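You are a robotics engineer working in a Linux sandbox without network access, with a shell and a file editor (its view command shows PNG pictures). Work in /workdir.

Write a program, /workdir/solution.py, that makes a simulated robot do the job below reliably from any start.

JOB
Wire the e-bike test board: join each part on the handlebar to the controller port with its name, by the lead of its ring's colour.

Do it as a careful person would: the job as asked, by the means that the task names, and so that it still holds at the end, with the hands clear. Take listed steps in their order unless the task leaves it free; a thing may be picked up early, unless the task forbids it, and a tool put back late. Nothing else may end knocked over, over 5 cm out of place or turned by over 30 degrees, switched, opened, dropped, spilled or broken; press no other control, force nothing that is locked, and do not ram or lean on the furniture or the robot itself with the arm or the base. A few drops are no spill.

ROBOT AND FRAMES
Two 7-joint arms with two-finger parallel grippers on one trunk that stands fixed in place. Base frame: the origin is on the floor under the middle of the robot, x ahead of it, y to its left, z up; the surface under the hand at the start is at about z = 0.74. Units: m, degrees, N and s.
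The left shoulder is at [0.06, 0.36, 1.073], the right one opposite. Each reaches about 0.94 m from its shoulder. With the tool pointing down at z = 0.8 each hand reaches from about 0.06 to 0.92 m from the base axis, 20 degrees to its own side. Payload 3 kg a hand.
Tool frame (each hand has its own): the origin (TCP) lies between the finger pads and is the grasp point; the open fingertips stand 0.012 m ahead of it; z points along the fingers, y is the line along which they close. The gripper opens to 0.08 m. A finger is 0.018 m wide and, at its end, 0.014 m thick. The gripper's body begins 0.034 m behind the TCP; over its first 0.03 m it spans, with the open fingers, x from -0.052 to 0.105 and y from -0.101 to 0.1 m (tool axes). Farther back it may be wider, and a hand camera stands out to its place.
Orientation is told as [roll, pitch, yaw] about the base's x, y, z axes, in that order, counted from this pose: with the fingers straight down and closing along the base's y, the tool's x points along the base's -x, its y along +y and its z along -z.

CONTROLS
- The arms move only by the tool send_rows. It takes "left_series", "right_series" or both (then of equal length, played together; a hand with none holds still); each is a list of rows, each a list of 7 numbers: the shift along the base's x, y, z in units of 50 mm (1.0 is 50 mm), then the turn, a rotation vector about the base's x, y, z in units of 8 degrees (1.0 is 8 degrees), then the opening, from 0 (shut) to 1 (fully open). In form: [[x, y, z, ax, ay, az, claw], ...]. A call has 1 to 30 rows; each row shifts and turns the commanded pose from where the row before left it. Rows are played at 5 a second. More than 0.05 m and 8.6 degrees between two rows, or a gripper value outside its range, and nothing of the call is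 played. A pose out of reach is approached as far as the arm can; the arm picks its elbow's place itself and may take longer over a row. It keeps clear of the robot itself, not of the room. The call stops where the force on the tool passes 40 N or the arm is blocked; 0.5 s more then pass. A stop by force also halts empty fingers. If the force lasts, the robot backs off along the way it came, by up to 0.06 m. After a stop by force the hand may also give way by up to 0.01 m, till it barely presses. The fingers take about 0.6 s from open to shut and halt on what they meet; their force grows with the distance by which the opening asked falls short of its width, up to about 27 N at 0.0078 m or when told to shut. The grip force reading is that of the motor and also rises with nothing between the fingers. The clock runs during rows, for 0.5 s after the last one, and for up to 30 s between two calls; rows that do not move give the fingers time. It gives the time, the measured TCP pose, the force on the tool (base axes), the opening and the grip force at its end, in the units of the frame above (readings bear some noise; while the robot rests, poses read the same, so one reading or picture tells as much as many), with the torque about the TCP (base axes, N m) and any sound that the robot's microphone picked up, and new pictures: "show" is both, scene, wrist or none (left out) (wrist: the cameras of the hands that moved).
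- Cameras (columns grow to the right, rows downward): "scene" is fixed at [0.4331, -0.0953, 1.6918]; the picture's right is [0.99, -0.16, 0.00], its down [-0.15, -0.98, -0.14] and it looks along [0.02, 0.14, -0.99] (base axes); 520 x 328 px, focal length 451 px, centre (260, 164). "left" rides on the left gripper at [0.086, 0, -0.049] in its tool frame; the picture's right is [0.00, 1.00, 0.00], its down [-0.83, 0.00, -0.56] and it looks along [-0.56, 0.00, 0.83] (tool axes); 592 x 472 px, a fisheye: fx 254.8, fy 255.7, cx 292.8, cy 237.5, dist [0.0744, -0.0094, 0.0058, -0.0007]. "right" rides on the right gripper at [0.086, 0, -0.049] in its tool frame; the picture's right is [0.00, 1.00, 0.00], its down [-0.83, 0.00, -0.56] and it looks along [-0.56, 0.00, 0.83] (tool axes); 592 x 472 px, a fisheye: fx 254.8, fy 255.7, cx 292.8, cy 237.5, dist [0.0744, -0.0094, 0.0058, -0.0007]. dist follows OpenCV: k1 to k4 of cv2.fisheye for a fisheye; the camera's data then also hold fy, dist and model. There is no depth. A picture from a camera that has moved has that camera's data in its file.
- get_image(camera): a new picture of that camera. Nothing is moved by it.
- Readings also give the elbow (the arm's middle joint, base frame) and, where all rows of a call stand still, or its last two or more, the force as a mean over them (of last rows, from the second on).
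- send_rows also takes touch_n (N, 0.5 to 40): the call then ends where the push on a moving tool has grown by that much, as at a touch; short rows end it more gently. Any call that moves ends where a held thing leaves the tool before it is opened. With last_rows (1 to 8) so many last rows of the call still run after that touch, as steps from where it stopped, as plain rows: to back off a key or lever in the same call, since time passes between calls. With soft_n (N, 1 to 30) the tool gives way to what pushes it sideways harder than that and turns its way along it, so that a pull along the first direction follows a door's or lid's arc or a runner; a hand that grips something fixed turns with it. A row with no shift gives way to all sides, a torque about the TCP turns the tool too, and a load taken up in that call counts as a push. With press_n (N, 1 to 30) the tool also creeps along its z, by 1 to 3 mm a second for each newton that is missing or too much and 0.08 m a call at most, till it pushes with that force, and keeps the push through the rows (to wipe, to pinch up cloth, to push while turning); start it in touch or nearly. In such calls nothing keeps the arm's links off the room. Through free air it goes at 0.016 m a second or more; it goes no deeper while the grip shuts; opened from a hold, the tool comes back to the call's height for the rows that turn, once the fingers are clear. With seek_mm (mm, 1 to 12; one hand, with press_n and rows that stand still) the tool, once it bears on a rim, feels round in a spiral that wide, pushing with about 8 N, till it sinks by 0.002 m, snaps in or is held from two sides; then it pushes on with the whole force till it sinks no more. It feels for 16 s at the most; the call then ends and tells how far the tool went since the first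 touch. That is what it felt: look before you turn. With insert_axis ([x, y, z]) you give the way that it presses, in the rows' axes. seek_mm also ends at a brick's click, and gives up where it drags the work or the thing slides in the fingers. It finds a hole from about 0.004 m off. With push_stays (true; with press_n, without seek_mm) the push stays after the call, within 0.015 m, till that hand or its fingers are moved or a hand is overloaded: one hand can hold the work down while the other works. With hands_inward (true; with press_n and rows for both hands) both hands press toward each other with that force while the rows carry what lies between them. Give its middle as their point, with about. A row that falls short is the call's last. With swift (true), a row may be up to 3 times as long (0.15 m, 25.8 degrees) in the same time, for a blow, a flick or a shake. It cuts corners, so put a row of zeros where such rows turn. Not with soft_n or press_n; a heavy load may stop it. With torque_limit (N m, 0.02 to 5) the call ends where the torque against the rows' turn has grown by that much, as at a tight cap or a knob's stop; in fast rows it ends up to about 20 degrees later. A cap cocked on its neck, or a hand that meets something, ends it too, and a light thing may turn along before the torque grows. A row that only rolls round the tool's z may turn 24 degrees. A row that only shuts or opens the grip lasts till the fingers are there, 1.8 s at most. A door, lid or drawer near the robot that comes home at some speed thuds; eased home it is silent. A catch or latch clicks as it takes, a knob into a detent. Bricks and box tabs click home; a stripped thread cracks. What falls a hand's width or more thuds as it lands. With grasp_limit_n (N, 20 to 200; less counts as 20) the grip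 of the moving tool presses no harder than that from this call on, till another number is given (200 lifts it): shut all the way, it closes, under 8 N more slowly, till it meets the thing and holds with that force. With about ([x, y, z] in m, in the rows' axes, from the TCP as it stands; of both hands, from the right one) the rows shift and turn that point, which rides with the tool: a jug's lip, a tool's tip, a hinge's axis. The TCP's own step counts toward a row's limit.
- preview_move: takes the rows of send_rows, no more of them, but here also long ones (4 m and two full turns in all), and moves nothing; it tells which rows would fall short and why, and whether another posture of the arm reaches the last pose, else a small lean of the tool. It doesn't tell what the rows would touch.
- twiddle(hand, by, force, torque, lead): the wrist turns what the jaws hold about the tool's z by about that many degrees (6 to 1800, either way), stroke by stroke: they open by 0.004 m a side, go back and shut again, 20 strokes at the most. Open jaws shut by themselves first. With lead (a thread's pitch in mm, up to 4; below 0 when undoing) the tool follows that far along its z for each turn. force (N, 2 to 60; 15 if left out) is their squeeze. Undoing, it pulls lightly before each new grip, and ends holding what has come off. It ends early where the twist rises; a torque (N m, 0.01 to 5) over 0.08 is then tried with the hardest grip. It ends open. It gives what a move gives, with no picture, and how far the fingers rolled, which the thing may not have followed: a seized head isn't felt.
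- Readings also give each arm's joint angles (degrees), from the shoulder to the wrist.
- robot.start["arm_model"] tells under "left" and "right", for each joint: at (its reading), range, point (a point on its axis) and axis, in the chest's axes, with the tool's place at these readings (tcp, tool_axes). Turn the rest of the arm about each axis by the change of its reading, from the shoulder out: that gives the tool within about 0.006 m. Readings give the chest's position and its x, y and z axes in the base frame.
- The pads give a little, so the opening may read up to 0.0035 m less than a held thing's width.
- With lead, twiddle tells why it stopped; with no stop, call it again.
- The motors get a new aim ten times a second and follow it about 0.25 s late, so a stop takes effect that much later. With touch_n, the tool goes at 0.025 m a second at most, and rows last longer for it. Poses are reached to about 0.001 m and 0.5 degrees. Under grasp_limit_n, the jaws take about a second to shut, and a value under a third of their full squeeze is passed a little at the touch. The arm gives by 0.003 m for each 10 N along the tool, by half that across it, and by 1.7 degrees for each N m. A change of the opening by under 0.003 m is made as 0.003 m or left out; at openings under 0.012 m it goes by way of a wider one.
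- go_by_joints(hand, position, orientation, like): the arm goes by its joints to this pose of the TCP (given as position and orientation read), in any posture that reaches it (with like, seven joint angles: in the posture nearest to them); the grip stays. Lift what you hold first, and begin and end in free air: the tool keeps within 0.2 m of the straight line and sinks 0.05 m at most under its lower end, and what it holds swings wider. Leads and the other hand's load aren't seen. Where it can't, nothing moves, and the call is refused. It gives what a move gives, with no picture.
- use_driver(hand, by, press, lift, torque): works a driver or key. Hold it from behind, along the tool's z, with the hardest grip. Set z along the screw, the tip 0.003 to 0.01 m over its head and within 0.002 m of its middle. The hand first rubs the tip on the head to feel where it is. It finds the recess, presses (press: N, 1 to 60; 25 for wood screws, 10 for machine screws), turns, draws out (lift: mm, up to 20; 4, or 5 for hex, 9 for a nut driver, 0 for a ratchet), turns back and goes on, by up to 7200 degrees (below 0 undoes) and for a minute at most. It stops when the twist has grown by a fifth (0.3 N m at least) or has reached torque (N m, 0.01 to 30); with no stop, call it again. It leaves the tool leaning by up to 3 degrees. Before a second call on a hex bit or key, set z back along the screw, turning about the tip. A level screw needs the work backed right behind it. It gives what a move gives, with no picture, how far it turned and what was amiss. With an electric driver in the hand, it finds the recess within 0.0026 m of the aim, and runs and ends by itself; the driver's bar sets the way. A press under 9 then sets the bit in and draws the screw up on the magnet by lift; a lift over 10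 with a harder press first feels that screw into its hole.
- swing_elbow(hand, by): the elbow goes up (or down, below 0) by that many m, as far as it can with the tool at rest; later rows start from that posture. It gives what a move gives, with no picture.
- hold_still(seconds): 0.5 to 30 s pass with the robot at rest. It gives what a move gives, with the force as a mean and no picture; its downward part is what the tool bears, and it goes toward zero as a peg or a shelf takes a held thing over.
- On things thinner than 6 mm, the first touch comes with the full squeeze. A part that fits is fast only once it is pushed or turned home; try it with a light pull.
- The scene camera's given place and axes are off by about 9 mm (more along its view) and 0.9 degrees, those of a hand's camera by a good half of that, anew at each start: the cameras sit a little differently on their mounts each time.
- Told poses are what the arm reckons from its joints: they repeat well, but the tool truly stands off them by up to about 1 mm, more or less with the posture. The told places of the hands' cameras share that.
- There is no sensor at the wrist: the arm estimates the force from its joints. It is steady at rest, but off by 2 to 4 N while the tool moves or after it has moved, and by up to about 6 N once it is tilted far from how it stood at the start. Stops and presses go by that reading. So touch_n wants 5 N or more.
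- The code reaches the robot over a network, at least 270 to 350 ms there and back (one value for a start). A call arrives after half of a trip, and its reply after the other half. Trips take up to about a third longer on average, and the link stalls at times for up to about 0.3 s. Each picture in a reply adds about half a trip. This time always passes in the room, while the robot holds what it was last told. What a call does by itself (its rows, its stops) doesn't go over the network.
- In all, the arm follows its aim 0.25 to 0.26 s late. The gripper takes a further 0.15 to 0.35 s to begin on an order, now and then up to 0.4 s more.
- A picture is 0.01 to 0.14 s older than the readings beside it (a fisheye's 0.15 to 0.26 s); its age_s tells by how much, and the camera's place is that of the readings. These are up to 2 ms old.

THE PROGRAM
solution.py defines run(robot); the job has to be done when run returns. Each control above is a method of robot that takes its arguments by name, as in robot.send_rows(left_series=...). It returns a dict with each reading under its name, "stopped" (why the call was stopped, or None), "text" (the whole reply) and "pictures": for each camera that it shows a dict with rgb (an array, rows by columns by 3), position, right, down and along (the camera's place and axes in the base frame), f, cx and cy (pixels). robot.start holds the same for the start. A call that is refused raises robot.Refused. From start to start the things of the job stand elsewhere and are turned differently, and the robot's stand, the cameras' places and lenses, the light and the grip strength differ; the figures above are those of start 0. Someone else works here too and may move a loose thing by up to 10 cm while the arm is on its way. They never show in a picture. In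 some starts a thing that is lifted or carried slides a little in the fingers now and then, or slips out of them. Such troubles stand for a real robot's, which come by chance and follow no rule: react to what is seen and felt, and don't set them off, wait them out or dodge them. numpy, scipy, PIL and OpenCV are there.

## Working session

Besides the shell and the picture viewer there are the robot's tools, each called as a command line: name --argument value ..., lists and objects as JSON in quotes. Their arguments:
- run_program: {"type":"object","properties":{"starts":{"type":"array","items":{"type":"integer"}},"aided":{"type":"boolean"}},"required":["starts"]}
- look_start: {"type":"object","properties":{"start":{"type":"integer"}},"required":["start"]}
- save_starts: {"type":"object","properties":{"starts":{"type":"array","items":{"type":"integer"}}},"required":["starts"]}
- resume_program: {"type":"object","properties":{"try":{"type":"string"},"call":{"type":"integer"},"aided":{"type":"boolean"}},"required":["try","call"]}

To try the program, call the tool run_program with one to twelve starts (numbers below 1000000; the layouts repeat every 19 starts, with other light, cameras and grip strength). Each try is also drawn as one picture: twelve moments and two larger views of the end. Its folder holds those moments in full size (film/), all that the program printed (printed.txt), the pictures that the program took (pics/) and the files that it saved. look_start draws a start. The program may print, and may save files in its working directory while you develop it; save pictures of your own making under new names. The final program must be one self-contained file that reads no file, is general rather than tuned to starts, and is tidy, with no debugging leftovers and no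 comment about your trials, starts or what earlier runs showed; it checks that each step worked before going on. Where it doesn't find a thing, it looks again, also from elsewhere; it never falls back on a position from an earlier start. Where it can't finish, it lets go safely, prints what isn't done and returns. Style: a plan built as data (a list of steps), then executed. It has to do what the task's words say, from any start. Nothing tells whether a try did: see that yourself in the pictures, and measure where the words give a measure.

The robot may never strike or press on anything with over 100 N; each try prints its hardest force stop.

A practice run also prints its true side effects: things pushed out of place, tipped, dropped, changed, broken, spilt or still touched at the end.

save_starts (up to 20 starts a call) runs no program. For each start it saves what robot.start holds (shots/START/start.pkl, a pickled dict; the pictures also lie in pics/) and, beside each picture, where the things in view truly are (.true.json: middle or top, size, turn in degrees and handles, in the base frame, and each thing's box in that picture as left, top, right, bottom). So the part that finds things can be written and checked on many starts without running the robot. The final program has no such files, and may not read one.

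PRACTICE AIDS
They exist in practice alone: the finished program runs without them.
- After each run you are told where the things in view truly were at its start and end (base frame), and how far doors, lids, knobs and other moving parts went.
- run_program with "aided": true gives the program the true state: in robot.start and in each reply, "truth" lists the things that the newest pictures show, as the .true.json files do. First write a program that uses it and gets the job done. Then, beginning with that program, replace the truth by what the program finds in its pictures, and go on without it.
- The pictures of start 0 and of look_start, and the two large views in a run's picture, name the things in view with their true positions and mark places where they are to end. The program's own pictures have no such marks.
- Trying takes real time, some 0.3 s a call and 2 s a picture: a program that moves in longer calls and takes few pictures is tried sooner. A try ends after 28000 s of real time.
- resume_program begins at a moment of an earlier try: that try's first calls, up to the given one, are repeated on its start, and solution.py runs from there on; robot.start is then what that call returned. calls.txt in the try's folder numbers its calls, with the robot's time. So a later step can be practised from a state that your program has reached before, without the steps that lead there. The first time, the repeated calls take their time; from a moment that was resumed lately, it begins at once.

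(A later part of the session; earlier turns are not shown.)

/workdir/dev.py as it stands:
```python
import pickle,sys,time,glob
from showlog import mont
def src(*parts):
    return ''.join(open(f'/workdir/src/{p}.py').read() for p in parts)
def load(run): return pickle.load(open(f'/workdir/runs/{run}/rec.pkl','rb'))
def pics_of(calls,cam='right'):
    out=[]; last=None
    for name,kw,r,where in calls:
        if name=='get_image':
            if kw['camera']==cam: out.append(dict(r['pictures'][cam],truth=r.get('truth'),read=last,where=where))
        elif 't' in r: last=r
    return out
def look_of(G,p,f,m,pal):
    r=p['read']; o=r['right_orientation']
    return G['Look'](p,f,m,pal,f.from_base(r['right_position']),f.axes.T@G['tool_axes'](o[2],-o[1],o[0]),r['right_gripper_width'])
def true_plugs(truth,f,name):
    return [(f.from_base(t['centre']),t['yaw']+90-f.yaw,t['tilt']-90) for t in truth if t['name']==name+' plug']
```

View /workdir/v/m.png

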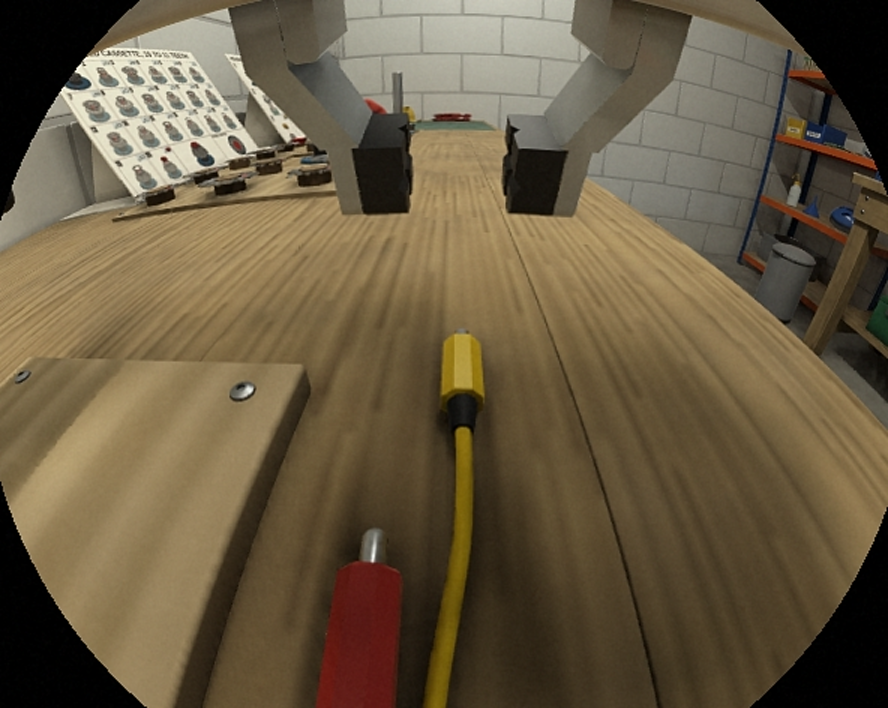

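```bash
cd /workdir && cat src/p5_grasp.py
```

```text
# ----------------------------------------------------------------------------------------------- grasps

TABLE_FRONT, TABLE_LEFT = -0.215, -0.245
CABLE_THICKNESS = 0.005
FIXTURES = ([((-0.243, -0.006, -0.01), (0.243, 0.11, 0.012)),       # base plate
             ((-0.105, 0.0, 0.0), (0.105, 0.05, 0.066)),            # controller
             ((-0.24, 0.062, 0.08), (0.24, 0.09, 0.11)),            # handlebar
             ((-0.22, 0.068, 0.11), (0.27, 0.11, 0.172))]           # what stands on the parts
            + [((u - 0.01, 0.06, 0.0), (u + 0.01, 0.09, 0.115)) for u in (-0.135, 0.135)]
            + [((u - 0.029, 0.052, 0.075), (u + 0.029, 0.1, 0.162)) for u in RINGS[:, 0]])
HAND_BOXES = [((-0.024, -0.104, -0.06), (0.024, 0.1, -0.034)),      # palm
              ((-0.03, -0.104, -0.1), (0.03, 0.1, -0.06)),
              ((-0.052, -0.018, -0.084), (-0.03, 0.018, -0.046)),   # boss in front
              ((0.03, -0.02, -0.085), (0.112, 0.02, -0.064)),       # camera
              ((0.08, -0.02, -0.064), (0.102, 0.02, -0.051)),
              ((-0.055, -0.055, -0.2), (0.055, 0.055, -0.1))]       # wrist


def box_surface(boxes, step=0.009):
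    """Points spread over the faces of boxes."""
    points = []
    for low, high in boxes:
        ticks = [np.linspace(a, b, math.ceil((b - a) / step) + 1) for a, b in zip(low, high)]
        grid = np.stack(np.meshgrid(*ticks), -1).reshape(-1, 3)
        points.append(grid[((grid == low) | (grid == high)).any(1)])
    return np.vstack(points)


def box_distance(points, boxes):
    """Each point's distance to the nearest box; below zero inside one."""
    nearest = np.full(len(points), np.inf)
    for low, high in boxes:
        beyond = np.maximum(low - points, points - high)
        nearest = np.minimum(nearest, np.linalg.norm(beyond.clip(0), axis=1) + beyond.max(1).clip(None, 0))
    return nearest


HAND_POINTS = box_surface(HAND_BOXES[:-1]), box_surface(HAND_BOXES[-1:], 0.03)


def hand_fits(pose, opening, fixtures):
    """Whether the hand keeps off the table and the fixtures in this pose and while it comes down to it."""
    axes = tool_axes(*pose[3:])
    body = pose[:3] + np.vstack(HAND_POINTS) @ axes.T
    fingers = pose[:3] + box_surface(finger_boxes(opening)) @ axes.T
    over_table = (body[:, 1] > TABLE_FRONT - 0.01) & (body[:, 0] > TABLE_LEFT - 0.01)
    if (body[over_table, 2] < 0.012).any():
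        return False
    columns = [((*low[:2], -1.0), high) for low, high in fixtures]
    body = body[(body[:, 1] > -0.05) & (body[:, 2] < 0.18)]
    return (box_distance(body, columns) > 0.003).all() and (box_distance(fingers, columns) > 0.0005).all()


@dataclass
class Grasp:
    plug: Plug
    pose: np.ndarray
    opening: float
    cost: float
    square: bool


@dataclass
class Scene:
    """What a survey showed: for each lead its cloud of points and its loose plugs. Also the grasps that failed."""
    clouds: list
    plugs: list
    failed: list
    fixtures: list = field(default_factory=lambda: list(FIXTURES))

    def without(self, leads):
        return Scene([cloud[:0] if lead in leads else cloud for lead, cloud in enumerate(self.clouds)],
                     [[] if lead in leads else plugs for lead, plugs in enumerate(self.plugs)],
                     self.failed, self.fixtures)

    def cost_of_repeating(self, pose):
        """Grows with each failed grasp that was much like this one."""
        return 1.5 * sum(math.exp(-(np.linalg.norm(other.pose[:3] - pose[:3]) / 0.005) ** 2
                                  - (wrap(other.pose[3] - pose[3]) / 15) ** 2) for other in self.failed)

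    def is_right_end(self, plug):
        others = [other for other in self.plugs[plug.lead] if other is not plug]
        return plug.centre[0] > others[0].centre[0] if others else abs(wrap(plug.heading)) < 90

    def clutter(self, plug):
        """Points of the other plugs and of the other cables round a plug."""
        solids = [other.surface() for plugs in self.plugs for other in plugs if other is not plug]
        cables = [cloud for lead, cloud in enumerate(self.clouds) if lead != plug.lead]
        return [points[np.linalg.norm(points - plug.centre, axis=1) < 0.16]
                for points in (np.vstack(solids + [np.zeros((0, 3))]), np.vstack(cables))]


def crowding(pose, opening, solids, cables):
    """The cost of what lies where the hand comes down: up to 4 for a cable that may be caught, 10 for a plug."""
    flat = tool_axes(pose[3], 0.0)
    sin = math.sin(math.radians(pose[4]))

    def under(points, centre, half_length, half_width, floor):
        x, y, _ = ((points - pose[:3]) @ flat).T
        return ((abs(x - centre) < half_length) & (abs(y) < half_width) & (points[:, 2] > floor)).sum()

    tips = pose[2] - tip_depth(pose[4])
    floor = tips + 0.003 if tips > CABLE_THICKNESS else -1.0
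    cost = 10.0 * min(1.0, under(solids, -0.012 * sin, 0.0095, opening / 2 + 0.014, -1.0) / 3)
    cost += min(2.0, 0.02 * under(cables, -0.012 * sin, 0.0095, opening / 2 + 0.014, floor))
    cost += min(2.0, 0.1 * under(cables, -0.012 * sin, 0.0095, opening / 2 + 0.002, floor))
    cost += 0.002 * under(cables, 0.04 * sin, 0.03, 0.1, pose[2] + 0.025)
    return cost + 0.002 * under(cables, 0.09, 0.04, 0.02, pose[2] + 0.05 - 0.1 * sin)


def tip_depth(lean):
    """How far the lowest edge of the fingertips is below the TCP."""
    return 0.012 * math.cos(math.radians(lean)) + 0.009 * abs(math.sin(math.radians(lean)))


def grasp_pose(plug, heading, lean, ahead=0.0, aside=0.0, above=0.0012):
    """The tool pose whose fingertips end just above the underside of the plug."""
    centre = plug.centre + ahead * plug.axis + aside * direction(plug.heading + 90)
    underside = max(centre[2] - BODY_RADIUS, 0.0) if centre[2] > -0.01 else centre[2] - BODY_RADIUS
    return np.r_[centre[:2], underside + tip_depth(lean) + above, heading, lean]


def best_grasp(grasps, scene, arm):
    """The cheapest of some grasps that the arm reaches and the hand has room for."""
    for grasp in grasps:
        grasp.cost += scene.cost_of_repeating(grasp.pose)
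    for grasp in sorted(grasps, key=lambda g: g.cost):
        grasp.pose[3] = arm.nearest_heading(grasp.pose)
        if arm.reaches(grasp.pose) and hand_fits(grasp.pose, grasp.opening, scene.fixtures):
            return grasp
    return None


def square_grasp(plug, tilt, scene, arm):
    """A grasp across the plug's body that leaves its pin free, with the hand leaning by `tilt` against it."""
    clutter, grasps = scene.clutter(plug), []
    for ahead in (-0.006, -0.009, -0.012, -0.004):
        for opening, aside in ((0.022, 0.0), (0.018, 0.0), (0.02, 0.0015), (0.02, -0.0015)):
            pose = grasp_pose(plug, plug.heading, tilt + plug.pitch, ahead, aside)
            cost = crowding(pose, opening, *clutter) + 60 * abs(ahead + 0.006) + 50 * (0.022 - opening + abs(aside))
            grasps.append(Grasp(plug, pose, opening, cost, square=True))
    return best_grasp(grasps, scene, arm)


def any_grasp(plug, scene, arm):
    """A grasp from any side, maybe above a neighbouring cable, good enough for moving the plug to a better place."""
    clutter, grasps, surface = scene.clutter(plug), [], plug.surface(cable=0.02)
    skews = (0, 20, -20, 35, -35, 48, -48, 60, -60)
    postures = [(lean, 0.0012) for lean in (-20, 0, 15, 28)] + [(0, CABLE_THICKNESS + 0.0007)]
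    offsets = ((0, 0), (0.005, 0), (-0.005, 0), (0, 0.003), (0, -0.003))
    for skew, flip, (lean, above), (ahead, aside) in itertools.product(skews, (0, 180), postures, offsets):
        pose = grasp_pose(plug, plug.heading + skew + flip, lean, ahead, aside, above)
        shift = 0.008 * math.sin(math.radians(lean))
        pose[:3] -= shift * direction(pose[3])
        local = (surface - pose[:3]) @ tool_axes(pose[3], 0.0)
        opening = 2 * abs(local[abs(local[:, 0] + shift) < 0.0115, 1]).max() + 0.005
        cost = (crowding(pose, opening, *clutter) + (skew / 45) ** 2 + abs(lean - 10) / 60 + flip / 900
                + 60 * abs(ahead) + 100 * abs(aside) + 50 * above)
        if opening < FULL_OPENING:
            grasps.append(Grasp(plug, pose, opening, cost, square=False))
    return best_grasp(grasps, scene, arm)


def choose_grasp(scene, lead, tilt, arm, tolerance=1.5):
    """The best way to take a loose plug: rather the lead's right one, and squarely if that costs up to `tolerance`."""
    grasps = []
    for plug in scene.plugs[lead]:
        options = [square_grasp(plug, tilt, scene, arm)]
        if options[0] is None or options[0].cost > tolerance:
            options.append(any_grasp(plug, scene, arm))
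        for grasp in filter(None, options):
            grasp.cost += (0.0 if grasp.square else 1.2) + (0.0 if scene.is_right_end(plug) else 5.0)
            grasps.append(grasp)
    return min(grasps, key=lambda grasp: grasp.cost, default=None)


@dataclass
class Hold:
    """How a plug sits in the fingers: how far its centre is ahead of and below the TCP, and the hand's lean on it."""
    lead: int
    ahead: float
    below: float
    tilt: float

    @classmethod
    def of(cls, plug, pose):
        offset = plug.centre - pose[:3]
        return cls(plug.lead, offset @ direction(pose[3], plug.pitch), offset @ direction(pose[3], plug.pitch - 90),
                   pose[4] - plug.pitch)

    def offset(self, heading, pitch):
        return self.ahead * direction(heading, pitch) + self.below * direction(heading, pitch - 90)

    def plug(self, pose):
        """Where the plug is when the tool has this pose."""
        pitch = pose[4] - self.tilt
        return Plug(self.lead, pose[:3] + self.offset(pose[3], pitch), pose[3], pitch)

    def pose(self, centre, heading):
        """The tool pose that puts the plug there, level."""
        return np.r_[centre - self.offset(heading, 0.0), heading, self.tilt]

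    def seen(self, view, palette, pose):
        """The hold as the hand camera shows it while the plug faces the board; None where it is not made out.

        Down the plug's middle line there are three edges: the tops of its body, of its black boot and of its cable.
        """
        plug, heights = self.plug(pose), span(0.026, 0.0002)
        rear = plug.centre - BODY_HALF * plug.axis
        chroma = palette.chroma(view.sample(plane(rear, U, Z, span(0.0012, 0.0004), heights)).mean(1), self.lead)
        slope = ndimage.gaussian_filter1d(chroma, 2, order=1)
        slope /= ndimage.maximum_filter1d(chroma, 15) + 0.12 * chroma.max() + 1e-6
        lift, pitch = np.meshgrid(span(0.009, 0.0001), np.radians(np.arange(-14, 28, 0.5)))
        _, behind, above = (view.position - rear) * (1, -1, 1)

        def edge(ahead, radius):
            n = BODY_HALF + ahead * np.cos(pitch) - radius * np.sin(pitch)
            z = lift + ahead * np.sin(pitch) + radius * np.cos(pitch)
            return np.interp(above + (z - above) * behind / (behind + n), heights, slope)

        match = edge(-BODY_HALF, 0.0045) - edge(BODY_HALF, BODY_RADIUS) - 0.5 * edge(-BODY_HALF - BOOT_LENGTH, 0.0024)
        best = np.unravel_index(np.argmax(match - 0.25 * abs(pitch)), match.shape)
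        if match[best] < 0.12:
            return None
        return Hold.of(Plug(self.lead, plug.centre + lift[best] * Z, plug.heading, math.degrees(pitch[best])), pose)
```

```bash
cd /workdir && cat src/p6_bench.py
```

```text
# ------------------------------------------------------------------------------------------------ steps

SEATS = MARKS - BODY_HALF * N
SEATED_PLUG_BOX = np.array([(-0.007, -0.04, -0.007), (0.007, 0.0, 0.007)])
TRAVEL_HEIGHT = 0.2
RELEASE_OPENING = 0.02
PLUG_WIDTHS = (0.0105, 0.0128)
ON_THE_RIM = 0.008
PUSHES = [(24, 4, 0.0015), (27, 7, 0.004), (30, 10, 0.0025)]    # force (N), width of the search (mm), rise (m)

BOARD_SEARCH = [("left", (0.25, 0.6, 1.1, 0, 0), "scene"), ("right", (0.3, -0.6, 1.1, 0, 0), "scene"),
                ("right", (0.52, -0.05, 1.15, 45, -15), "right")]
OVERVIEW_POSES = [(0.0, -0.09, 0.2, 90, 30), (0.06, -0.13, 0.22, 95, 30), (-0.06, -0.11, 0.18, 85, 35)]
READINGS = [[(-0.10, -0.04, 0.14, 70, 30), (0.0, -0.03, 0.125, 90, 32), (0.10, -0.04, 0.14, 110, 30)],
            [(0.07, -0.03, 0.13, 100, 35), (0.0, -0.05, 0.14, 90, 38), (-0.07, -0.03, 0.13, 80, 35)]]
SURVEYS = [[(0.27, -0.05, 0.21, 90, -18), (0.10, -0.15, 0.19, 90, 0), (-0.08, -0.03, 0.22, 90, -18)],
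           [(0.36, -0.14, 0.22, 90, 0), (0.20, -0.03, 0.21, 90, -22), (0.02, -0.17, 0.22, 90, -8)],
           [(0.12, -0.04, 0.21, 90, -22), (-0.04, -0.18, 0.20, 90, -5), (-0.2, -0.04, 0.21, 90, -20)]]


def tilt_for(socket):
    """How far the hand leans on a plug so that it keeps off what stands above the socket."""
    return 20.0 if socket < len(PORTS) else 28.0


def has_room(socket, hold):
    """Whether a plug is held well enough, and at a lean that the hand has room for at a socket."""
    least = 6.0 if socket < len(PORTS) else 17.5
    return least <= hold.tilt <= tilt_for(socket) + 10 and hold.below < tip_depth(hold.tilt) - 0.0015


class Bench:
    """The right arm at the board, what it has found out, and the steps it can take."""

    def __init__(self, robot):
        self.robot = robot
        self.arm = Arm(robot, "right")
        self.mount = np.zeros(6)
        self.pictures = []
        self.palette = None
        self.sockets = []
        self.snapped = set()
        self.seated = set()
        self.pressed = set()
        self.depths = {}
        self.columns = {}
        self.misses = []
        self.scene = None
        self.scene_is_fresh = False
        self.grasp = None
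        self.failed_grasps = []
        self.hold = None
        self.shifted_at = []
        self.way_out = []

    # Moving and looking.

    def travel(self, pose):
        """Go to a pose with the empty hand, over the top of everything."""
        pose = self.arm.within_reach(pose)
        over = self.arm.within_reach(raised(pose, TRAVEL_HEIGHT))
        return self.arm.move(raised(self.arm.pose, TRAVEL_HEIGHT), over, pose)

    def carry(self, *poses, speed=0.16, turn=38.0):
        """Go through poses with a plug in the fingers. A pose that the arm falls a little short of will do."""
        arm = self.arm
        poses = [arm.within_reach(pose) for pose in poses]
        arrived = arm.move(*poses, speed=speed, turn=turn)
        if not (arrived or arm.reply["stopped"]):
            nearest = np.argmin([np.linalg.norm(pose[:3] - arm.pose[:3]) for pose in poses])
            arrived = arm.move(*poses[nearest:], speed=speed / 2) or np.linalg.norm(poses[-1][:3] - arm.pose[:3]) < 0.01
        if arm.width < PLUG_WIDTHS[0]:
            raise Trouble("the plug slipped out of the fingers")
        if not arrived:
            raise Trouble("the hand was held up on its way")

    def look(self):
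        arm = self.arm
        return Look(arm.picture(), arm.frame, self.mount, self.palette, arm.pose[:3], arm.axes, arm.width)

    def calibrate(self):
        arm = self.arm
        for reach in (0.008, 0.003):
            arm.frame, self.mount, _ = calibrate(self.pictures, arm.frame, self.mount, range(len(MARKS)), reach)

    def loose_ends(self, lead):
        return [socket for socket in self.sockets[lead] if socket not in self.seated]

    def anchor(self, lead):
        """Where the lead is already plugged in, or None."""
        return next((SEATS[socket] for socket in self.sockets[lead] if socket in self.seated), None)

    def has_crept(self, socket):
        """Whether a seated plug looks less deep than it did just after it was pushed in."""
        depths = self.depths.get(socket)
        return bool(depths) and depths[0] - depths[-1] > 0.0012

    def home(self, socket, hold):
        """The tool pose at which a held plug is seated, corrected by where the earlier ones went home."""
        return shifted(hold.pose(SEATS[socket], FACING), np.median(self.misses, 0) if self.misses else 0.0)

    def clear_column(self, socket, lead):
        """How far beside a socket the hand meets the fewest cables on its way down."""
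        u, n, z = (np.vstack(self.scene.without([lead]).clouds) - MARKS[socket]).T
        u = u[(n > -0.07) & (n < -0.005) & (z > 0.012)]
        return min(span(0.06, 0.005), key=lambda aside: ramp(abs(u - aside), 0.028, 0.012).sum() + 500 * abs(aside))

    def way_in(self, socket, hold, aside):
        """Poses down a column beside a socket, and across to a little before and above it."""
        before = shifted(self.home(socket, hold), 0.018 * Z - 0.024 * N)
        column = shifted(before, aside * U)
        return [raised(shifted(column, 0.027 * Z - 0.01 * N), 0.13), shifted(column, 0.022 * Z), column, before]

    # Steps that only look.

    def find_board(self):
        """Find the board with the scene camera as one arm after the other makes way, or else with the hand's."""
        arms = {"left": Arm(self.robot, "left"), "right": self.arm}
        for side, pose, camera in BOARD_SEARCH:
            arms[side].move(pose)
            frame = locate_board(self.arm.picture(camera))
            if frame is not None:
                self.arm.frame = frame
                return
        raise Trouble("the board is not in sight")

    def find_sockets(self):
        for pose in OVERVIEW_POSES:
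            self.travel(pose)
            self.pictures = [self.arm.picture()]
            found = lock_on(self.pictures[0], self.arm.frame)
            if found:
                self.arm.frame, self.mount = found
                return
        raise Trouble("the ports and rings were not made out")

    def read_names(self):
        """Pair each part with the port of its name, and learn the rings' colours."""
        first = len(self.pictures)
        for poses in READINGS:
            for pose in poses:
                self.arm.move(pose)
                self.pictures.append(self.arm.picture())
            self.calibrate()
            views = [View(picture, self.arm.frame, self.mount) for picture in self.pictures[first:]]
            ports, margin = match_names(views)
            note("names", ports, round(margin, 2))
            if margin > (0.1 if poses is READINGS[-1] else 0.25):
                self.palette = Palette(views)
                self.sockets = [(int(port), len(PORTS) + lead) for lead, port in enumerate(ports)]
                return
        raise Trouble("the names could not be told apart")

    def survey(self, poses):
        """Look the table over: which plugs are seated, and where the loose ones and the cables lie."""
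        arm, shots = self.arm, []
        arm.move(raised(arm.pose, TRAVEL_HEIGHT))
        arm.opening = FULL_OPENING
        arm.unwind()
        for pose in poses:
            self.travel(pose)
            shots.append((arm.picture(), arm.reading()))
        if self.scene is None:
            self.pictures += [picture for picture, _ in shots]
            self.calibrate()
        looks = [Look(picture, arm.frame, self.mount, self.palette, arm.frame.from_base(pose[:3]),
                      arm.frame.axes.T @ tool_axes(*pose[3:]), FULL_OPENING) for picture, pose in shots]
        self.scene, self.scene_is_fresh, self.seated = Scene([], [], self.failed_grasps), True, set()
        for lead, (points, radii) in enumerate(carve(looks, len(RINGS))):
            for socket in self.snapped.intersection(self.sockets[lead]):
                plug = fit_plug(looks, Plug(lead, SEATS[socket], FACING), spread=(0.006, 0.001, 0.001, 2.0, 2.0))
                note("seat", lead, socket, True, plug.centre - SEATS[socket], plug.score)
                if plug.score > 0.12 and np.linalg.norm(plug.centre - SEATS[socket]) < 0.009:
                    self.seated.add(socket)
                    if poses is SURVEYS[0]:
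                        self.depths[socket].append(plug.centre[1])
                    radii = radii * (np.linalg.norm(points - SEATS[socket], axis=1) > 0.022)
                    self.scene.fixtures.append(tuple(MARKS[socket] + SEATED_PLUG_BOX))
            self.scene.clouds.append(points)
            self.scene.plugs.append(find_plugs(looks, lead, points, radii, len(self.loose_ends(lead))))
        note("scene", self.scene, arm.frame, self.mount)

    def look_over(self):
        """Survey the table; a plug that seems to have left its socket is looked at again from elsewhere."""
        for poses in SURVEYS[:2]:
            self.survey(poses)
            if self.seated == self.snapped:
                break
        self.snapped = set(self.seated)

    def find_grasp(self, lead, tilt, tolerance):
        for poses in SURVEYS:
            if not self.scene_is_fresh:
                self.survey(poses)
            self.scene_is_fresh = False
            grasp = choose_grasp(self.scene, lead, tilt, self.arm, tolerance)
            all_seen = len(self.scene.plugs[lead]) == len(self.loose_ends(lead))
            if grasp and (all_seen or grasp.cost < 5 or poses is SURVEYS[-1]):
                return grasp
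        raise Trouble("no plug of it lies where the hand can take it")

    # Steps that handle a plug.

    def pick(self, grasp):
        arm, self.grasp = self.arm, grasp
        arm.opening = grasp.opening
        if not self.travel(shifted(grasp.pose, 0.055 * Z)):
            raise Trouble("the hand did not get over the plug")
        plug = fit_plug([self.look()], grasp.plug, spread=(0.005, 0.005, 0.0003, 10.0, 1.0))
        note("hover", grasp, plug)
        moved, side = plug.centre - grasp.plug.centre, direction(grasp.pose[3] + 90)
        confirmed = any(np.linalg.norm(other.plug.centre - grasp.plug.centre) < 0.003 for other in self.failed_grasps)
        if plug.score < 0.35 or np.linalg.norm(moved) > (0.012 if confirmed else 0.006):
            raise Trouble("the plug is no longer where it was seen")
        pose = shifted(grasp.pose, (moved @ side) * side)
        near = shifted(pose, 0.004 * Z)
        if arm.move(shifted(pose, 0.025 * Z), near, speed=0.025, touch_n=7):
            arm.move(shifted(pose, np.clip(near[2] - arm.pose[2], -0.0015, 0.0015) * Z), speed=0.006, touch_n=7)
        if arm.pose[2] > pose[2] + 0.0045:
            raise Trouble("a finger came down on something")
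        self.close_on(grasp.plug, PLUG_WIDTHS[1] if grasp.square else 0.03)

    def close_on(self, plug, widest):
        self.arm.grip(0.0)
        if not PLUG_WIDTHS[0] < self.arm.width < widest:
            raise Trouble("the fingers did not close on the plug alone")
        self.hold = Hold.of(plug, self.arm.pose)

    def set_down(self, spot, heading):
        """Lay the held plug on the table and let go."""
        arm = self.arm
        pose = self.hold.pose(np.r_[spot, BODY_RADIUS], heading)
        pose[3] = arm.nearest_heading(pose)
        pose = arm.within_reach(pose)
        self.carry(raised(pose, arm.pose[2]), shifted(pose, 0.025 * Z))
        arm.move(shifted(pose, 0.001 * Z), speed=0.025, touch_n=7)
        self.release()

    def release(self):
        self.hold = None
        self.arm.grip(np.clip(self.arm.width + 0.006, RELEASE_OPENING, FULL_OPENING))

    def free_spot(self, lead, spots, wish, heading):
        """Of some places for a plug, a new one near `wish` where the hand can take it and the other leads keep off."""
        others = np.vstack(self.scene.without([lead]).clouds + [np.ones((1, 3))])[:, :2]
        tilt, forward = tilt_for(self.loose_ends(lead)[0]), direction(heading)

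        def merit(spot):
            pose = grasp_pose(Plug(lead, np.r_[spot, BODY_RADIUS], heading), heading, tilt, ahead=-0.006)
            takeable = (self.arm.reaches(shifted(pose, 0.016 * forward))
                        and hand_fits(shifted(pose, 0.006 * N), 0.022, self.scene.fixtures))
            clearance = min(np.linalg.norm(others - spot - ahead * forward[:2], axis=1).min()
                            for ahead in (-0.015, 0.0, 0.015))
            is_new = np.linalg.norm(spot - self.grasp.plug.centre[:2]) > 0.01
            return takeable + 0.02 * is_new + min(clearance, 0.035) - 0.1 * np.linalg.norm((spot - wish) * (1, 2))

        return max(np.array(spots), key=merit)

    def rest_free_end(self, flip=0):
        """Lay down the free end of a lead that is plugged in at its other end."""
        anchor = self.anchor(self.hold.lead)
        reach, turn = (0.27, 0) if anchor[2] < 0.06 else (0.23, -20)
        spots = [anchor[:2] + reach * direction(angle + turn)[:2] for angle in range(-33, -14, 3)]
        self.set_down(self.free_spot(self.hold.lead, spots, spots[2], 10), 10 + flip)

    def relocate(self, grasp):
        """Move a plug that was pinched anyhow to where it can be taken squarely."""
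        lead, u = grasp.plug.lead, grasp.plug.centre[0]
        flip = 180 if abs(wrap(grasp.pose[3] - grasp.plug.heading)) > 90 else 0
        lanes = np.arange(-0.1, -0.165, -0.01)
        self.carry(*self.lift_out())
        if self.anchor(lead) is not None:
            self.rest_free_end(flip)
        elif self.scene.is_right_end(grasp.plug):
            spots = list(itertools.product(np.arange(0.24, 0.37, 0.02), lanes))
            self.set_down(self.free_spot(lead, spots, (np.clip(u + 0.05, 0.3, 0.36), -0.11), 0), flip)
        else:
            spots = list(itertools.product(np.arange(-0.21, -0.09, 0.02), lanes))
            self.set_down(self.free_spot(lead, spots, (np.clip(u - 0.03, -0.21, -0.1), -0.135), 180), 180 - flip)

    def lift_out(self):
        """The first poses after a pick: up off the table, and out to where the hand can turn freely."""
        pose = raised(self.arm.pose, self.arm.pose[2] + 0.035)
        return [pose, np.r_[pose[0], min(pose[1], -0.105), pose[2:]]]

    def take(self, lead, tilt):
        """Take a loose plug squarely and deep; one that lies awkwardly is first moved to a better place."""
        for tolerance, shallowest in ((1.5, 0.0016), (2.5, 0.0016), (4.5, 0.005)):
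            grasp = self.find_grasp(lead, tilt, tolerance)
            try:
                self.pick(grasp)
                if grasp.square and self.arm.pose[2] < grasp.pose[2] + shallowest:
                    return
                self.relocate(grasp)
            except Trouble:
                self.failed_grasps.append(grasp)
                raise
        raise Trouble("its plug could not be laid so that the hand can take it squarely")

    def landing(self, port):
        """Where the hanging end is laid out from: far enough to the right for it to be dragged in."""
        for u in np.arange(MARKS[port][0] + 0.33, 0.0, -0.01):
            first = np.array([u + 0.05, -0.115, 0.34, 15, 50])
            if self.arm.reaches(first):
                return u, first

    def draw_out(self, port):
        """Pull the lead out lengthwise from among the others, till it stands on its other end."""
        *_, out = start = self.lift_out()
        u, end = self.landing(port)
        if self.scene.is_right_end(self.grasp.plug):
            self.carry(*start, (max(out[0] + 0.02, u - 0.06), (out[1] - 0.115) / 2, 0.14, 0, 30), end)
        else:
            self.carry(*start, (min(out[0], -0.24), -0.115, 0.15, 180, 30), (-0.28, -0.11, 0.38, 170, 50))
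            self.carry_over(port)

    def carry_over(self, port):
        """Carry the hanging lead high over the wired ones to the landing place."""
        _, end = self.landing(port)
        u = self.arm.pose[0]
        self.carry((u, -0.08, 0.49, min(self.arm.pose[3], 150), 50), (0.27, -0.09, 0.49, 40, 50),
                   raised(end, 0.39), end, speed=0.12)

    def lay_tail(self, port):
        """Let the other end come under the hand, lay it on the table, and drag it in to where it can stay.

        The hand goes past its column and turns to the board on its way back, so that the cable is slack by then.
        """
        u, end = self.landing(port)
        column = MARKS[port][0] + self.clear_column(port, self.hold.lead)
        self.carry(raised(end, 0.372), speed=0.03)
        self.carry((u + 0.035, -0.085, 0.366, 50, 50), (u, -0.07, 0.358, 90, 50), speed=0.04)
        self.carry((u - 0.11, -0.06, 0.34, 120, 45), (u - 0.22, -0.065, 0.27, 140, 30),
                   (u - 0.31, -0.065, 0.18, 140, 20), (min(u - 0.33, column - 0.048), -0.065, 0.15, 140, 20),
                   speed=0.11)
        self.arm.send(self.arm.rest(5))
        self.carry((column - 0.01, -0.065, 0.13, 135, 20), speed=0.05)

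    def swing_in(self):
        """Lift the free end of a lead without pulling on the end that is plugged in."""
        pose, anchor = self.arm.pose, self.anchor(self.hold.lead)
        inward = unit((anchor - 0.08 * N - pose[:3]) * (1, 1, 0))
        low = raised(pose, pose[2] + 0.035)
        high = shifted(raised(pose, 0.15), 0.08 * inward)
        high[1] = min(high[1], -0.105)
        self.carry(low, np.r_[low[0], min(low[1], -0.105), low[2:]], high)

    def bring(self, socket):
        """Bring the held plug to a little before and above a socket."""
        self.columns[socket] = self.clear_column(socket, self.hold.lead)
        note("column", socket, self.columns[socket])
        way = self.way_in(socket, self.hold, self.columns[socket])
        self.carry(*way[:2], speed=0.1, turn=25.0)
        self.way_out = way[::-1]
        self.carry(*way[2:], speed=0.06)

    def check_hold(self, socket):
        """See whether the plug has shifted in the fingers. Where it seems so for the third time, feeling decides."""
        arm = self.arm
        hold = self.hold.seen(View(arm.picture(), arm.frame, self.mount), self.palette, arm.pose)
        note("hold", self.hold, arm.pose, hold)
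        if hold and has_room(socket, hold):
            self.hold = hold
        elif hold and self.shifted_at.count(socket) < 2:
            self.hold = hold
            self.shifted_at.append(socket)
            raise Trouble("the plug has shifted too far in the fingers")

    def push_home(self, socket, force, seek, rise):
        """Push the held plug in, feeling for the hole first if its pin meets the rim; tells whether it snapped in."""
        arm, home = self.arm, self.home(socket, self.hold)
        self.carry(shifted(home, -0.024 * N), shifted(home, -(PIN_LENGTH + 0.005) * N), speed=0.03)
        arm.heard = ""
        arm.push(N, 10, 2.0)
        note("touch", round(1e3 * (home[1] - arm.pose[1]), 1))
        if "snap" not in arm.heard and home[1] - arm.pose[1] > ON_THE_RIM:
            arm.push(N, force, 0.4, seek_mm=seek)
        if "snap" not in arm.heard and home[1] - arm.pose[1] <= ON_THE_RIM:
            arm.push(N, force, 1.2, rise)
        note("seek", socket, home, arm.pose, home, arm.heard)
        return "snap" in arm.heard

    def plug_in(self, socket):
        arm = self.arm
        for force, seek, rise in PUSHES:
            self.check_hold(socket)
            if self.push_home(socket, force, seek, rise):
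                self.misses.append(arm.pose[:3] - self.hold.pose(SEATS[socket], FACING)[:3])
                self.snapped.add(socket)
                self.seated.add(socket)
                self.pressed.clear()
                self.leave_seated(socket)
                return
            arm.withdraw(-0.017 * N, speed=0.03)
            self.carry(self.way_in(socket, self.hold, 0.0)[-1], speed=0.05)
        raise Trouble("the plug did not snap in")

    def leave_seated(self, socket):
        """Let go of a plug that has just been pushed home, and go out the way the hand came in."""
        self.depths[socket] = []
        self.release()
        self.arm.withdraw(0.018 * Z - 0.008 * N, speed=0.06)
        self.arm.move(*self.way_out, speed=0.12)
        self.way_out = []

    def grip_seated(self, socket, lead, aside):
        arm, hold = self.arm, Hold(lead, 0.006, 0.0087, tilt_for(socket))
        way, home = self.way_in(socket, hold, aside), shifted(self.home(socket, hold), -0.001 * N)
        arm.opening, self.scene_is_fresh = RELEASE_OPENING, False
        if not (self.travel(way[0]) and arm.move(*way[1:], shifted(home, -0.01 * N), home, speed=0.05)):
            if arm.reply["stopped"] or np.linalg.norm(arm.pose[:3] - home[:3]) > 0.006:
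                raise Trouble("the hand did not get to the seated plug")
        self.way_out = way[::-1]
        self.close_on(Plug(lead, SEATS[socket], FACING), PLUG_WIDTHS[1])

    def press_home(self, socket, lead):
        """Press a seated plug once more, in case a tug on its cable has drawn it out a little."""
        if socket in self.seated:
            self.grip_seated(socket, lead, self.clear_column(socket, lead))
            self.arm.push(N, 20, 1.6)
            note("pressed", socket, (1e3 * (self.arm.pose - self.home(socket, self.hold))[:3]).round(1))
            self.leave_seated(socket)
        self.pressed.add(socket)

    def unplug(self, socket, lead):
        """Take a seated plug out again, by the way that its cable was led in."""
        self.grip_seated(socket, lead, self.columns[socket])
        self.snapped.discard(socket)
        self.seated.discard(socket)
        self.arm.withdraw(-0.024 * N, speed=0.02)
        self.carry_out()

    def carry_out(self):
        way, self.way_out = self.way_out, []
        self.carry(*way, raised(shifted(way[-1], -0.02 * N), 0.16), speed=0.08)

    def lay_down(self):
        """Lay the held plug where its lead stays on the table."""
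        lead, pose = self.hold.lead, self.arm.pose
        if self.way_out:
            self.carry_out()
        elif pose[2] < 0.15:
            self.carry(raised(np.r_[pose[0], min(pose[1], -0.105), pose[2:]], 0.15))
        if self.anchor(lead) is not None:
            self.carry(raised(np.r_[self.arm.pose[0], -0.105, self.arm.pose[2:]], 0.15))
            self.rest_free_end()
        else:
            self.carry_over(2)
            self.lay_tail(2)
            spots = list(itertools.product(np.arange(-0.12, -0.06, 0.01), np.arange(-0.1, -0.155, -0.01)))
            self.set_down(self.free_spot(lead, spots, (-0.08, -0.125), 175), 175)

    def let_go(self):
        """After a step has failed: lay down what is still held, and get the hand clear."""
        arm = self.arm
        self.scene_is_fresh = False
        try:
            if self.hold and arm.width > PLUG_WIDTHS[0]:
                self.lay_down()
        except (Trouble, self.robot.Refused) as trouble:
            print(f"While laying the plug down: {trouble}.")
        if arm.opening == 0.0:
            self.release()
        self.way_out = []
        arm.move(raised(arm.pose, TRAVEL_HEIGHT))


# ------------------------------------------------------------------------------------------------- plan

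@dataclass
class Step:
    action: callable
    arguments: tuple = ()
    lead: int = None


LOOK_OVER = Step(Bench.look_over)
FIRST_STEPS = [Step(Bench.find_board), Step(Bench.find_sockets), Step(Bench.read_names), LOOK_OVER]
SETBACKS_PER_LEAD = 6
MOST_ROUNDS = 30


def lead_order(bench, leads, setbacks):
    """Leads that are half done come first, then those easiest to take with the ones before them out of the way."""
    order, left = [], list(leads)

    def cost(lead):
        if bench.anchor(lead) is not None:
            return -20.0 + 10 * setbacks[lead]
        scene, port = bench.scene.without(order), bench.sockets[lead][0]
        grasp = choose_grasp(scene, lead, tilt_for(port), bench.arm)
        if grasp is None:
            return 20.0
        if not scene.is_right_end(grasp.plug):
            return -10.0 + grasp.cost + 2 * setbacks[lead]
        tail = MARKS[port] + (0.26, -0.145, -0.04)
        crowded = any((np.linalg.norm(cloud - tail, axis=1) < 0.03).any() for cloud in scene.without([lead]).clouds)
        return grasp.cost + 2 * setbacks[lead] + 6 * (RINGS[lead][0] > 0.15) + 8 * grasp.plug.centre[1] + crowded

    while left:
        order.append(min(left, key=cost))
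        left.remove(order[-1])
    return order


def lead_steps(bench, lead):
    port, ring = bench.sockets[lead]
    ends = bench.loose_ends(lead)
    steps = []
    if len(ends) == 2:
        steps = [(Bench.take, lead, tilt_for(port)), (Bench.draw_out, port)]
    else:
        grasp = choose_grasp(bench.scene, lead, tilt_for(ends[0]), bench.arm)
        if grasp is None or (ends == [port] and not grasp.square):
            steps = [(Bench.unplug, port + ring - ends[0], lead), (Bench.carry_over, port)]
    if steps:
        steps += [(Bench.lay_tail, port), (Bench.bring, port), (Bench.plug_in, port)]
    last = ring if steps else ends[0]
    steps += [(Bench.take, lead, tilt_for(last)), (Bench.swing_in,), (Bench.bring, last), (Bench.plug_in, last)]
    return [Step(action, tuple(arguments), lead) for action, *arguments in steps]


def wiring_plan(bench, setbacks):
    """The steps for all that is still to be wired, and then a last press on the plugs that may have been tugged."""
    leads = [lead for lead in range(len(RINGS)) if setbacks[lead] < SETBACKS_PER_LEAD]
    order = lead_order(bench, filter(bench.loose_ends, leads), setbacks)
    steps = [step for lead in order for step in lead_steps(bench, lead)]
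    ports, rings = ([(bench.sockets[lead][end], lead) for lead in leads] for end in (0, 1))
    steps += [Step(Bench.press_home, (port, lead), lead) for port, lead in ports if bench.has_crept(port)]
    rings = [(ring, lead) for ring, lead in rings if steps or ring not in bench.pressed]
    return steps + [Step(Bench.press_home, (ring, lead), lead) for ring, lead in rings]


def execute(bench, plan):
    """Carry out a plan; gives the step that failed, or None."""
    for step in plan:
        try:
            note("step", step)
            step.action(bench, *step.arguments)
        except (Trouble, bench.robot.Refused) as trouble:
            subject = "the board" if step.lead is None else f"the {bench.palette.names[step.lead]} lead"
            print(f"Setback with {subject} ({step.action.__name__}): {trouble}.")
            bench.let_go()
            return step
    return None


def run(robot):
    bench = Bench(robot)
    if execute(bench, FIRST_STEPS):
        print("Not done: no lead is wired.")
        return
    setbacks = [0] * len(RINGS)
    for _ in range(MOST_ROUNDS):
        plan = wiring_plan(bench, setbacks)
        if not plan:
            break
        failed = execute(bench, plan)
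        if failed:
            setbacks[failed.lead] += 1
        execute(bench, [LOOK_OVER])
    bench.arm.unwind()
    unfinished = [name for lead, name in enumerate(bench.palette.names) if bench.loose_ends(lead)]
    print(f"Not done: the leads {', '.join(unfinished)}." if unfinished else "All five leads are wired.")
```

```bash
cd /workdir && ls -d */ | head -30; ls runs 2>/dev/null | tail -15; cat q.py; cat tl.py | head -60
```

```text
cset/
pics/
runs/
shots/
src/
src_bak1/
src_bak2/
src_bak3/
src_bak4/
src_bak5/
src_bak6/
start0/
v/
066_start1007
066_start1008
066_start1009
067_start1006
067_start711
067_start712
067_start713
067_start714
067_start715
067_start716
067_start717
067_start718
067_start719
067_start720
067_start721
from dev import *
st,calls,notes=load(sys.argv[1])
for i in map(int,sys.argv[2:]):
    n,kw,r,w=calls[i]; print(i,{k:v for k,v in kw.items() if 'series' not in k}); print('\n'.join(l for l in r['text'].split('\n') if not l.startswith(('left','chest'))))
from dev import *
import numpy as np
exec(src('p1_base'))
np.set_printoptions(suppress=True,precision=1,linewidth=220)
names=['orange','yellow','green','blue','red']
def I(v): return '('+','.join(f'{x:.0f}' for x in v)+')'
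def F(v): return '('+','.join(f'{x:.1f}' for x in v)+')'
def pose(p): return I(np.r_[p[:3]*1e3,p[3:]])
def timeline(run,verbose=0,lo=0,hi=10**9):
    st,calls,notes=load(run)
    fr=[n for n in notes if n[1]=='scene']; f=Frame(*fr[-1][3]) if fr else Frame()
    def truth(i,lead,near=None):
        for c in calls[:i][::-1]:
            if c[0]=='get_image' and 'truth' in c[2]:
                t=true_plugs(c[2]['truth'],f,names[lead])
                if near is None: return t
                return min(t,key=lambda t:np.linalg.norm(t[0]-near)) if t else None
        return [] if near is None else None
    def tp(t): return I(np.r_[t[0]*1e3,wrap(t[1]),t[2]]) if t else '-'
    def pl(p): return I(np.r_[p['centre']*1e3,wrap(p['heading']),p['pitch']])+f"{p['score']:.2f}"
    def T(i): return next((c[2]['t'] for c in calls[:i][::-1] if 't' in c[2]),0)
    lead=None; seats=[]; done=0
    for n in notes+[(len(calls),'end')]:
        i,k=n[:2]
        for j in range(done,i):
            name,kw,r,where=calls[j]
            if not lo<=j<=hi: continue
            odd=name=='send_rows' and 'press_n' not in kw and (r.get('stopped') or 'heard' in r['text'])
            if name=='send_rows' and 'right_series' in kw and (odd or verbose):
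                o=r['right_orientation']; heard=[l for l in r['text'].split('\n') if l.startswith('heard')]
                print(f"    #{j} t{r['t']:.0f} {'/'.join(w for w in where[1:4] if w not in('move','run','execute'))} {pose(np.r_[f.from_base(r['right_position']),wrap(o[2]-f.yaw),-o[1],o[0]])} F{I(np.array(r['right_ft_force'])@f.axes)} w{r['right_gripper_width']*1e3:.1f} {(r['stopped'] or '').split(':',1)[-1][:45]} {heard or ''}")
            elif name=='get_image' and verbose and lead is not None and 'truth' in r: print(f'    #{j} {kw["camera"]}',*[tp(t) for t in truth(j+1,lead)])
        done=i
        if k=='step': lead=n[2][2]
        if not lo<=i<=hi: seats=[]; continue
        if k=='step':
            if n[2][0] in('take',) or verbose: print(f'#{i} t{T(i):.0f}',n[2][0],n[2][1],names[lead] if lead is not None else '')
        elif k=='seat':
            if (n[4] and (n[6]<0.25 or abs(n[5][1])>0.006)) or (not n[4] and n[6]>0.3): seats.append(f"{n[3]}{'*' if n[4] else '?'}{n[5][1]*1e3:.1f}/{n[6]:.2f}")
        elif k=='scene':
            ps=n[2]['plugs']; print(f'  #{i} sv',''.join(str(len(p)) for p in ps),' '.join(seats),end=' '); seats=[]
            loose=lambda ts:[t for t in ts if np.linalg.norm(MARKS-0.014*N-t[0],axis=1).min()>0.004]
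            print(*(['found',*[pl(p) for p in ps[lead]],'true',*[tp(t) for t in loose(truth(i,lead))]] if lead is not None else []))
        elif k=='hover':
            g=n[2]; print(f"  #{i} hover {'sq' if g['square'] else 'pinch'} {pose(g['pose'])} o{g['opening']*1e3:.0f} c{g['cost']:.1f} fit {pl(n[3])} true {tp(truth(i,lead,g['plug']['centre']))}")
        elif k=='hold':
            h,p,q=n[2:5]; t=truth(i,lead,p[:3]); rel=lambda c:F(np.array([c[0]-p[0],c[1]-p[1],p[2]-c[2]])*1e3)
            print(f"  #{i} hold ({h['ahead']*1e3:.1f},{h['below']*1e3:.1f},p{p[4]-h['tilt']:.0f}) "+(f"seen ({q['below']*1e3:.1f},p{p[4]-q['tilt']:.0f})" if q else 'unseen')+""+(f" true {rel(t[0])} p{t[2]:.0f}" if t else ''))
        elif k=='seek':
            s,near,end,want,text=n[2:7]; print(f"  #{i} seek {s} end-want {F((end-want)[:3]*1e3)} {'SNAP' if 'snap' in text else 'NO'} {T(i)-T(i-1):.0f}s")
        elif k=='column':
            if abs(n[3])>1e-6: print(f'  column {n[3]*1e3:.0f}')
        elif k=='touch': print(f'  t{n[2]}',end='')
        elif k!='end': print('  ',k,*n[2:])
if __name__=='__main__': timeline(sys.argv[1],*map(int,sys.argv[2:]))
```

```bash
cd /workdir && python tl.py 067_start1006 | grep -n -B3 -A3 "pick" | cut -c1-220; cat runs/067_start1006/printed.txt
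```

```text
33-#174 t399 take (1, 20.0) yellow
34-  #183 sv 02002  found (246,-52,6,1,0)0.84 (-107,-52,6,176,0)0.86 true (-109,-54,5,177,0) (246,-53,5,0,0)
35-  #185 hover sq (240,-52,16,1,20) o22 c0.0 fit (247,-52,6,-0,-1)0.81 true (246,-53,5,0,0)
36:    #185 t425 send/pick (240,-51,40,1,20,0) F(-0,-1,-0) w21.8  the force on the tool passed its limit at 40 
37-  #195 sv 02002  
38-#195 t440 take (1, 20.0) yellow
39-  #197 hover sq (234,-52,16,1,20) o22 c0.7 fit (246,-52,6,-0,-1)0.82 true (246,-53,5,0,0)
40:    #197 t454 send/pick (234,-52,34,0,20,0) F(-0,-2,-1) w21.8  the force on the tool passed its limit at 40 
41-  #207 sv 02002  
42-#207 t470 take (1, 20.0) yellow
43-  #209 hover sq (242,-52,16,0,20) o22 c1.5 fit (247,-52,6,-0,-1)0.79 true (246,-53,5,0,0)
Setback with the yellow lead (take): a finger came down on something.
Setback with the yellow lead (take): a finger came down on something.
All five leads are wired.
real s 1473 cpu 72 sim 839.4
```

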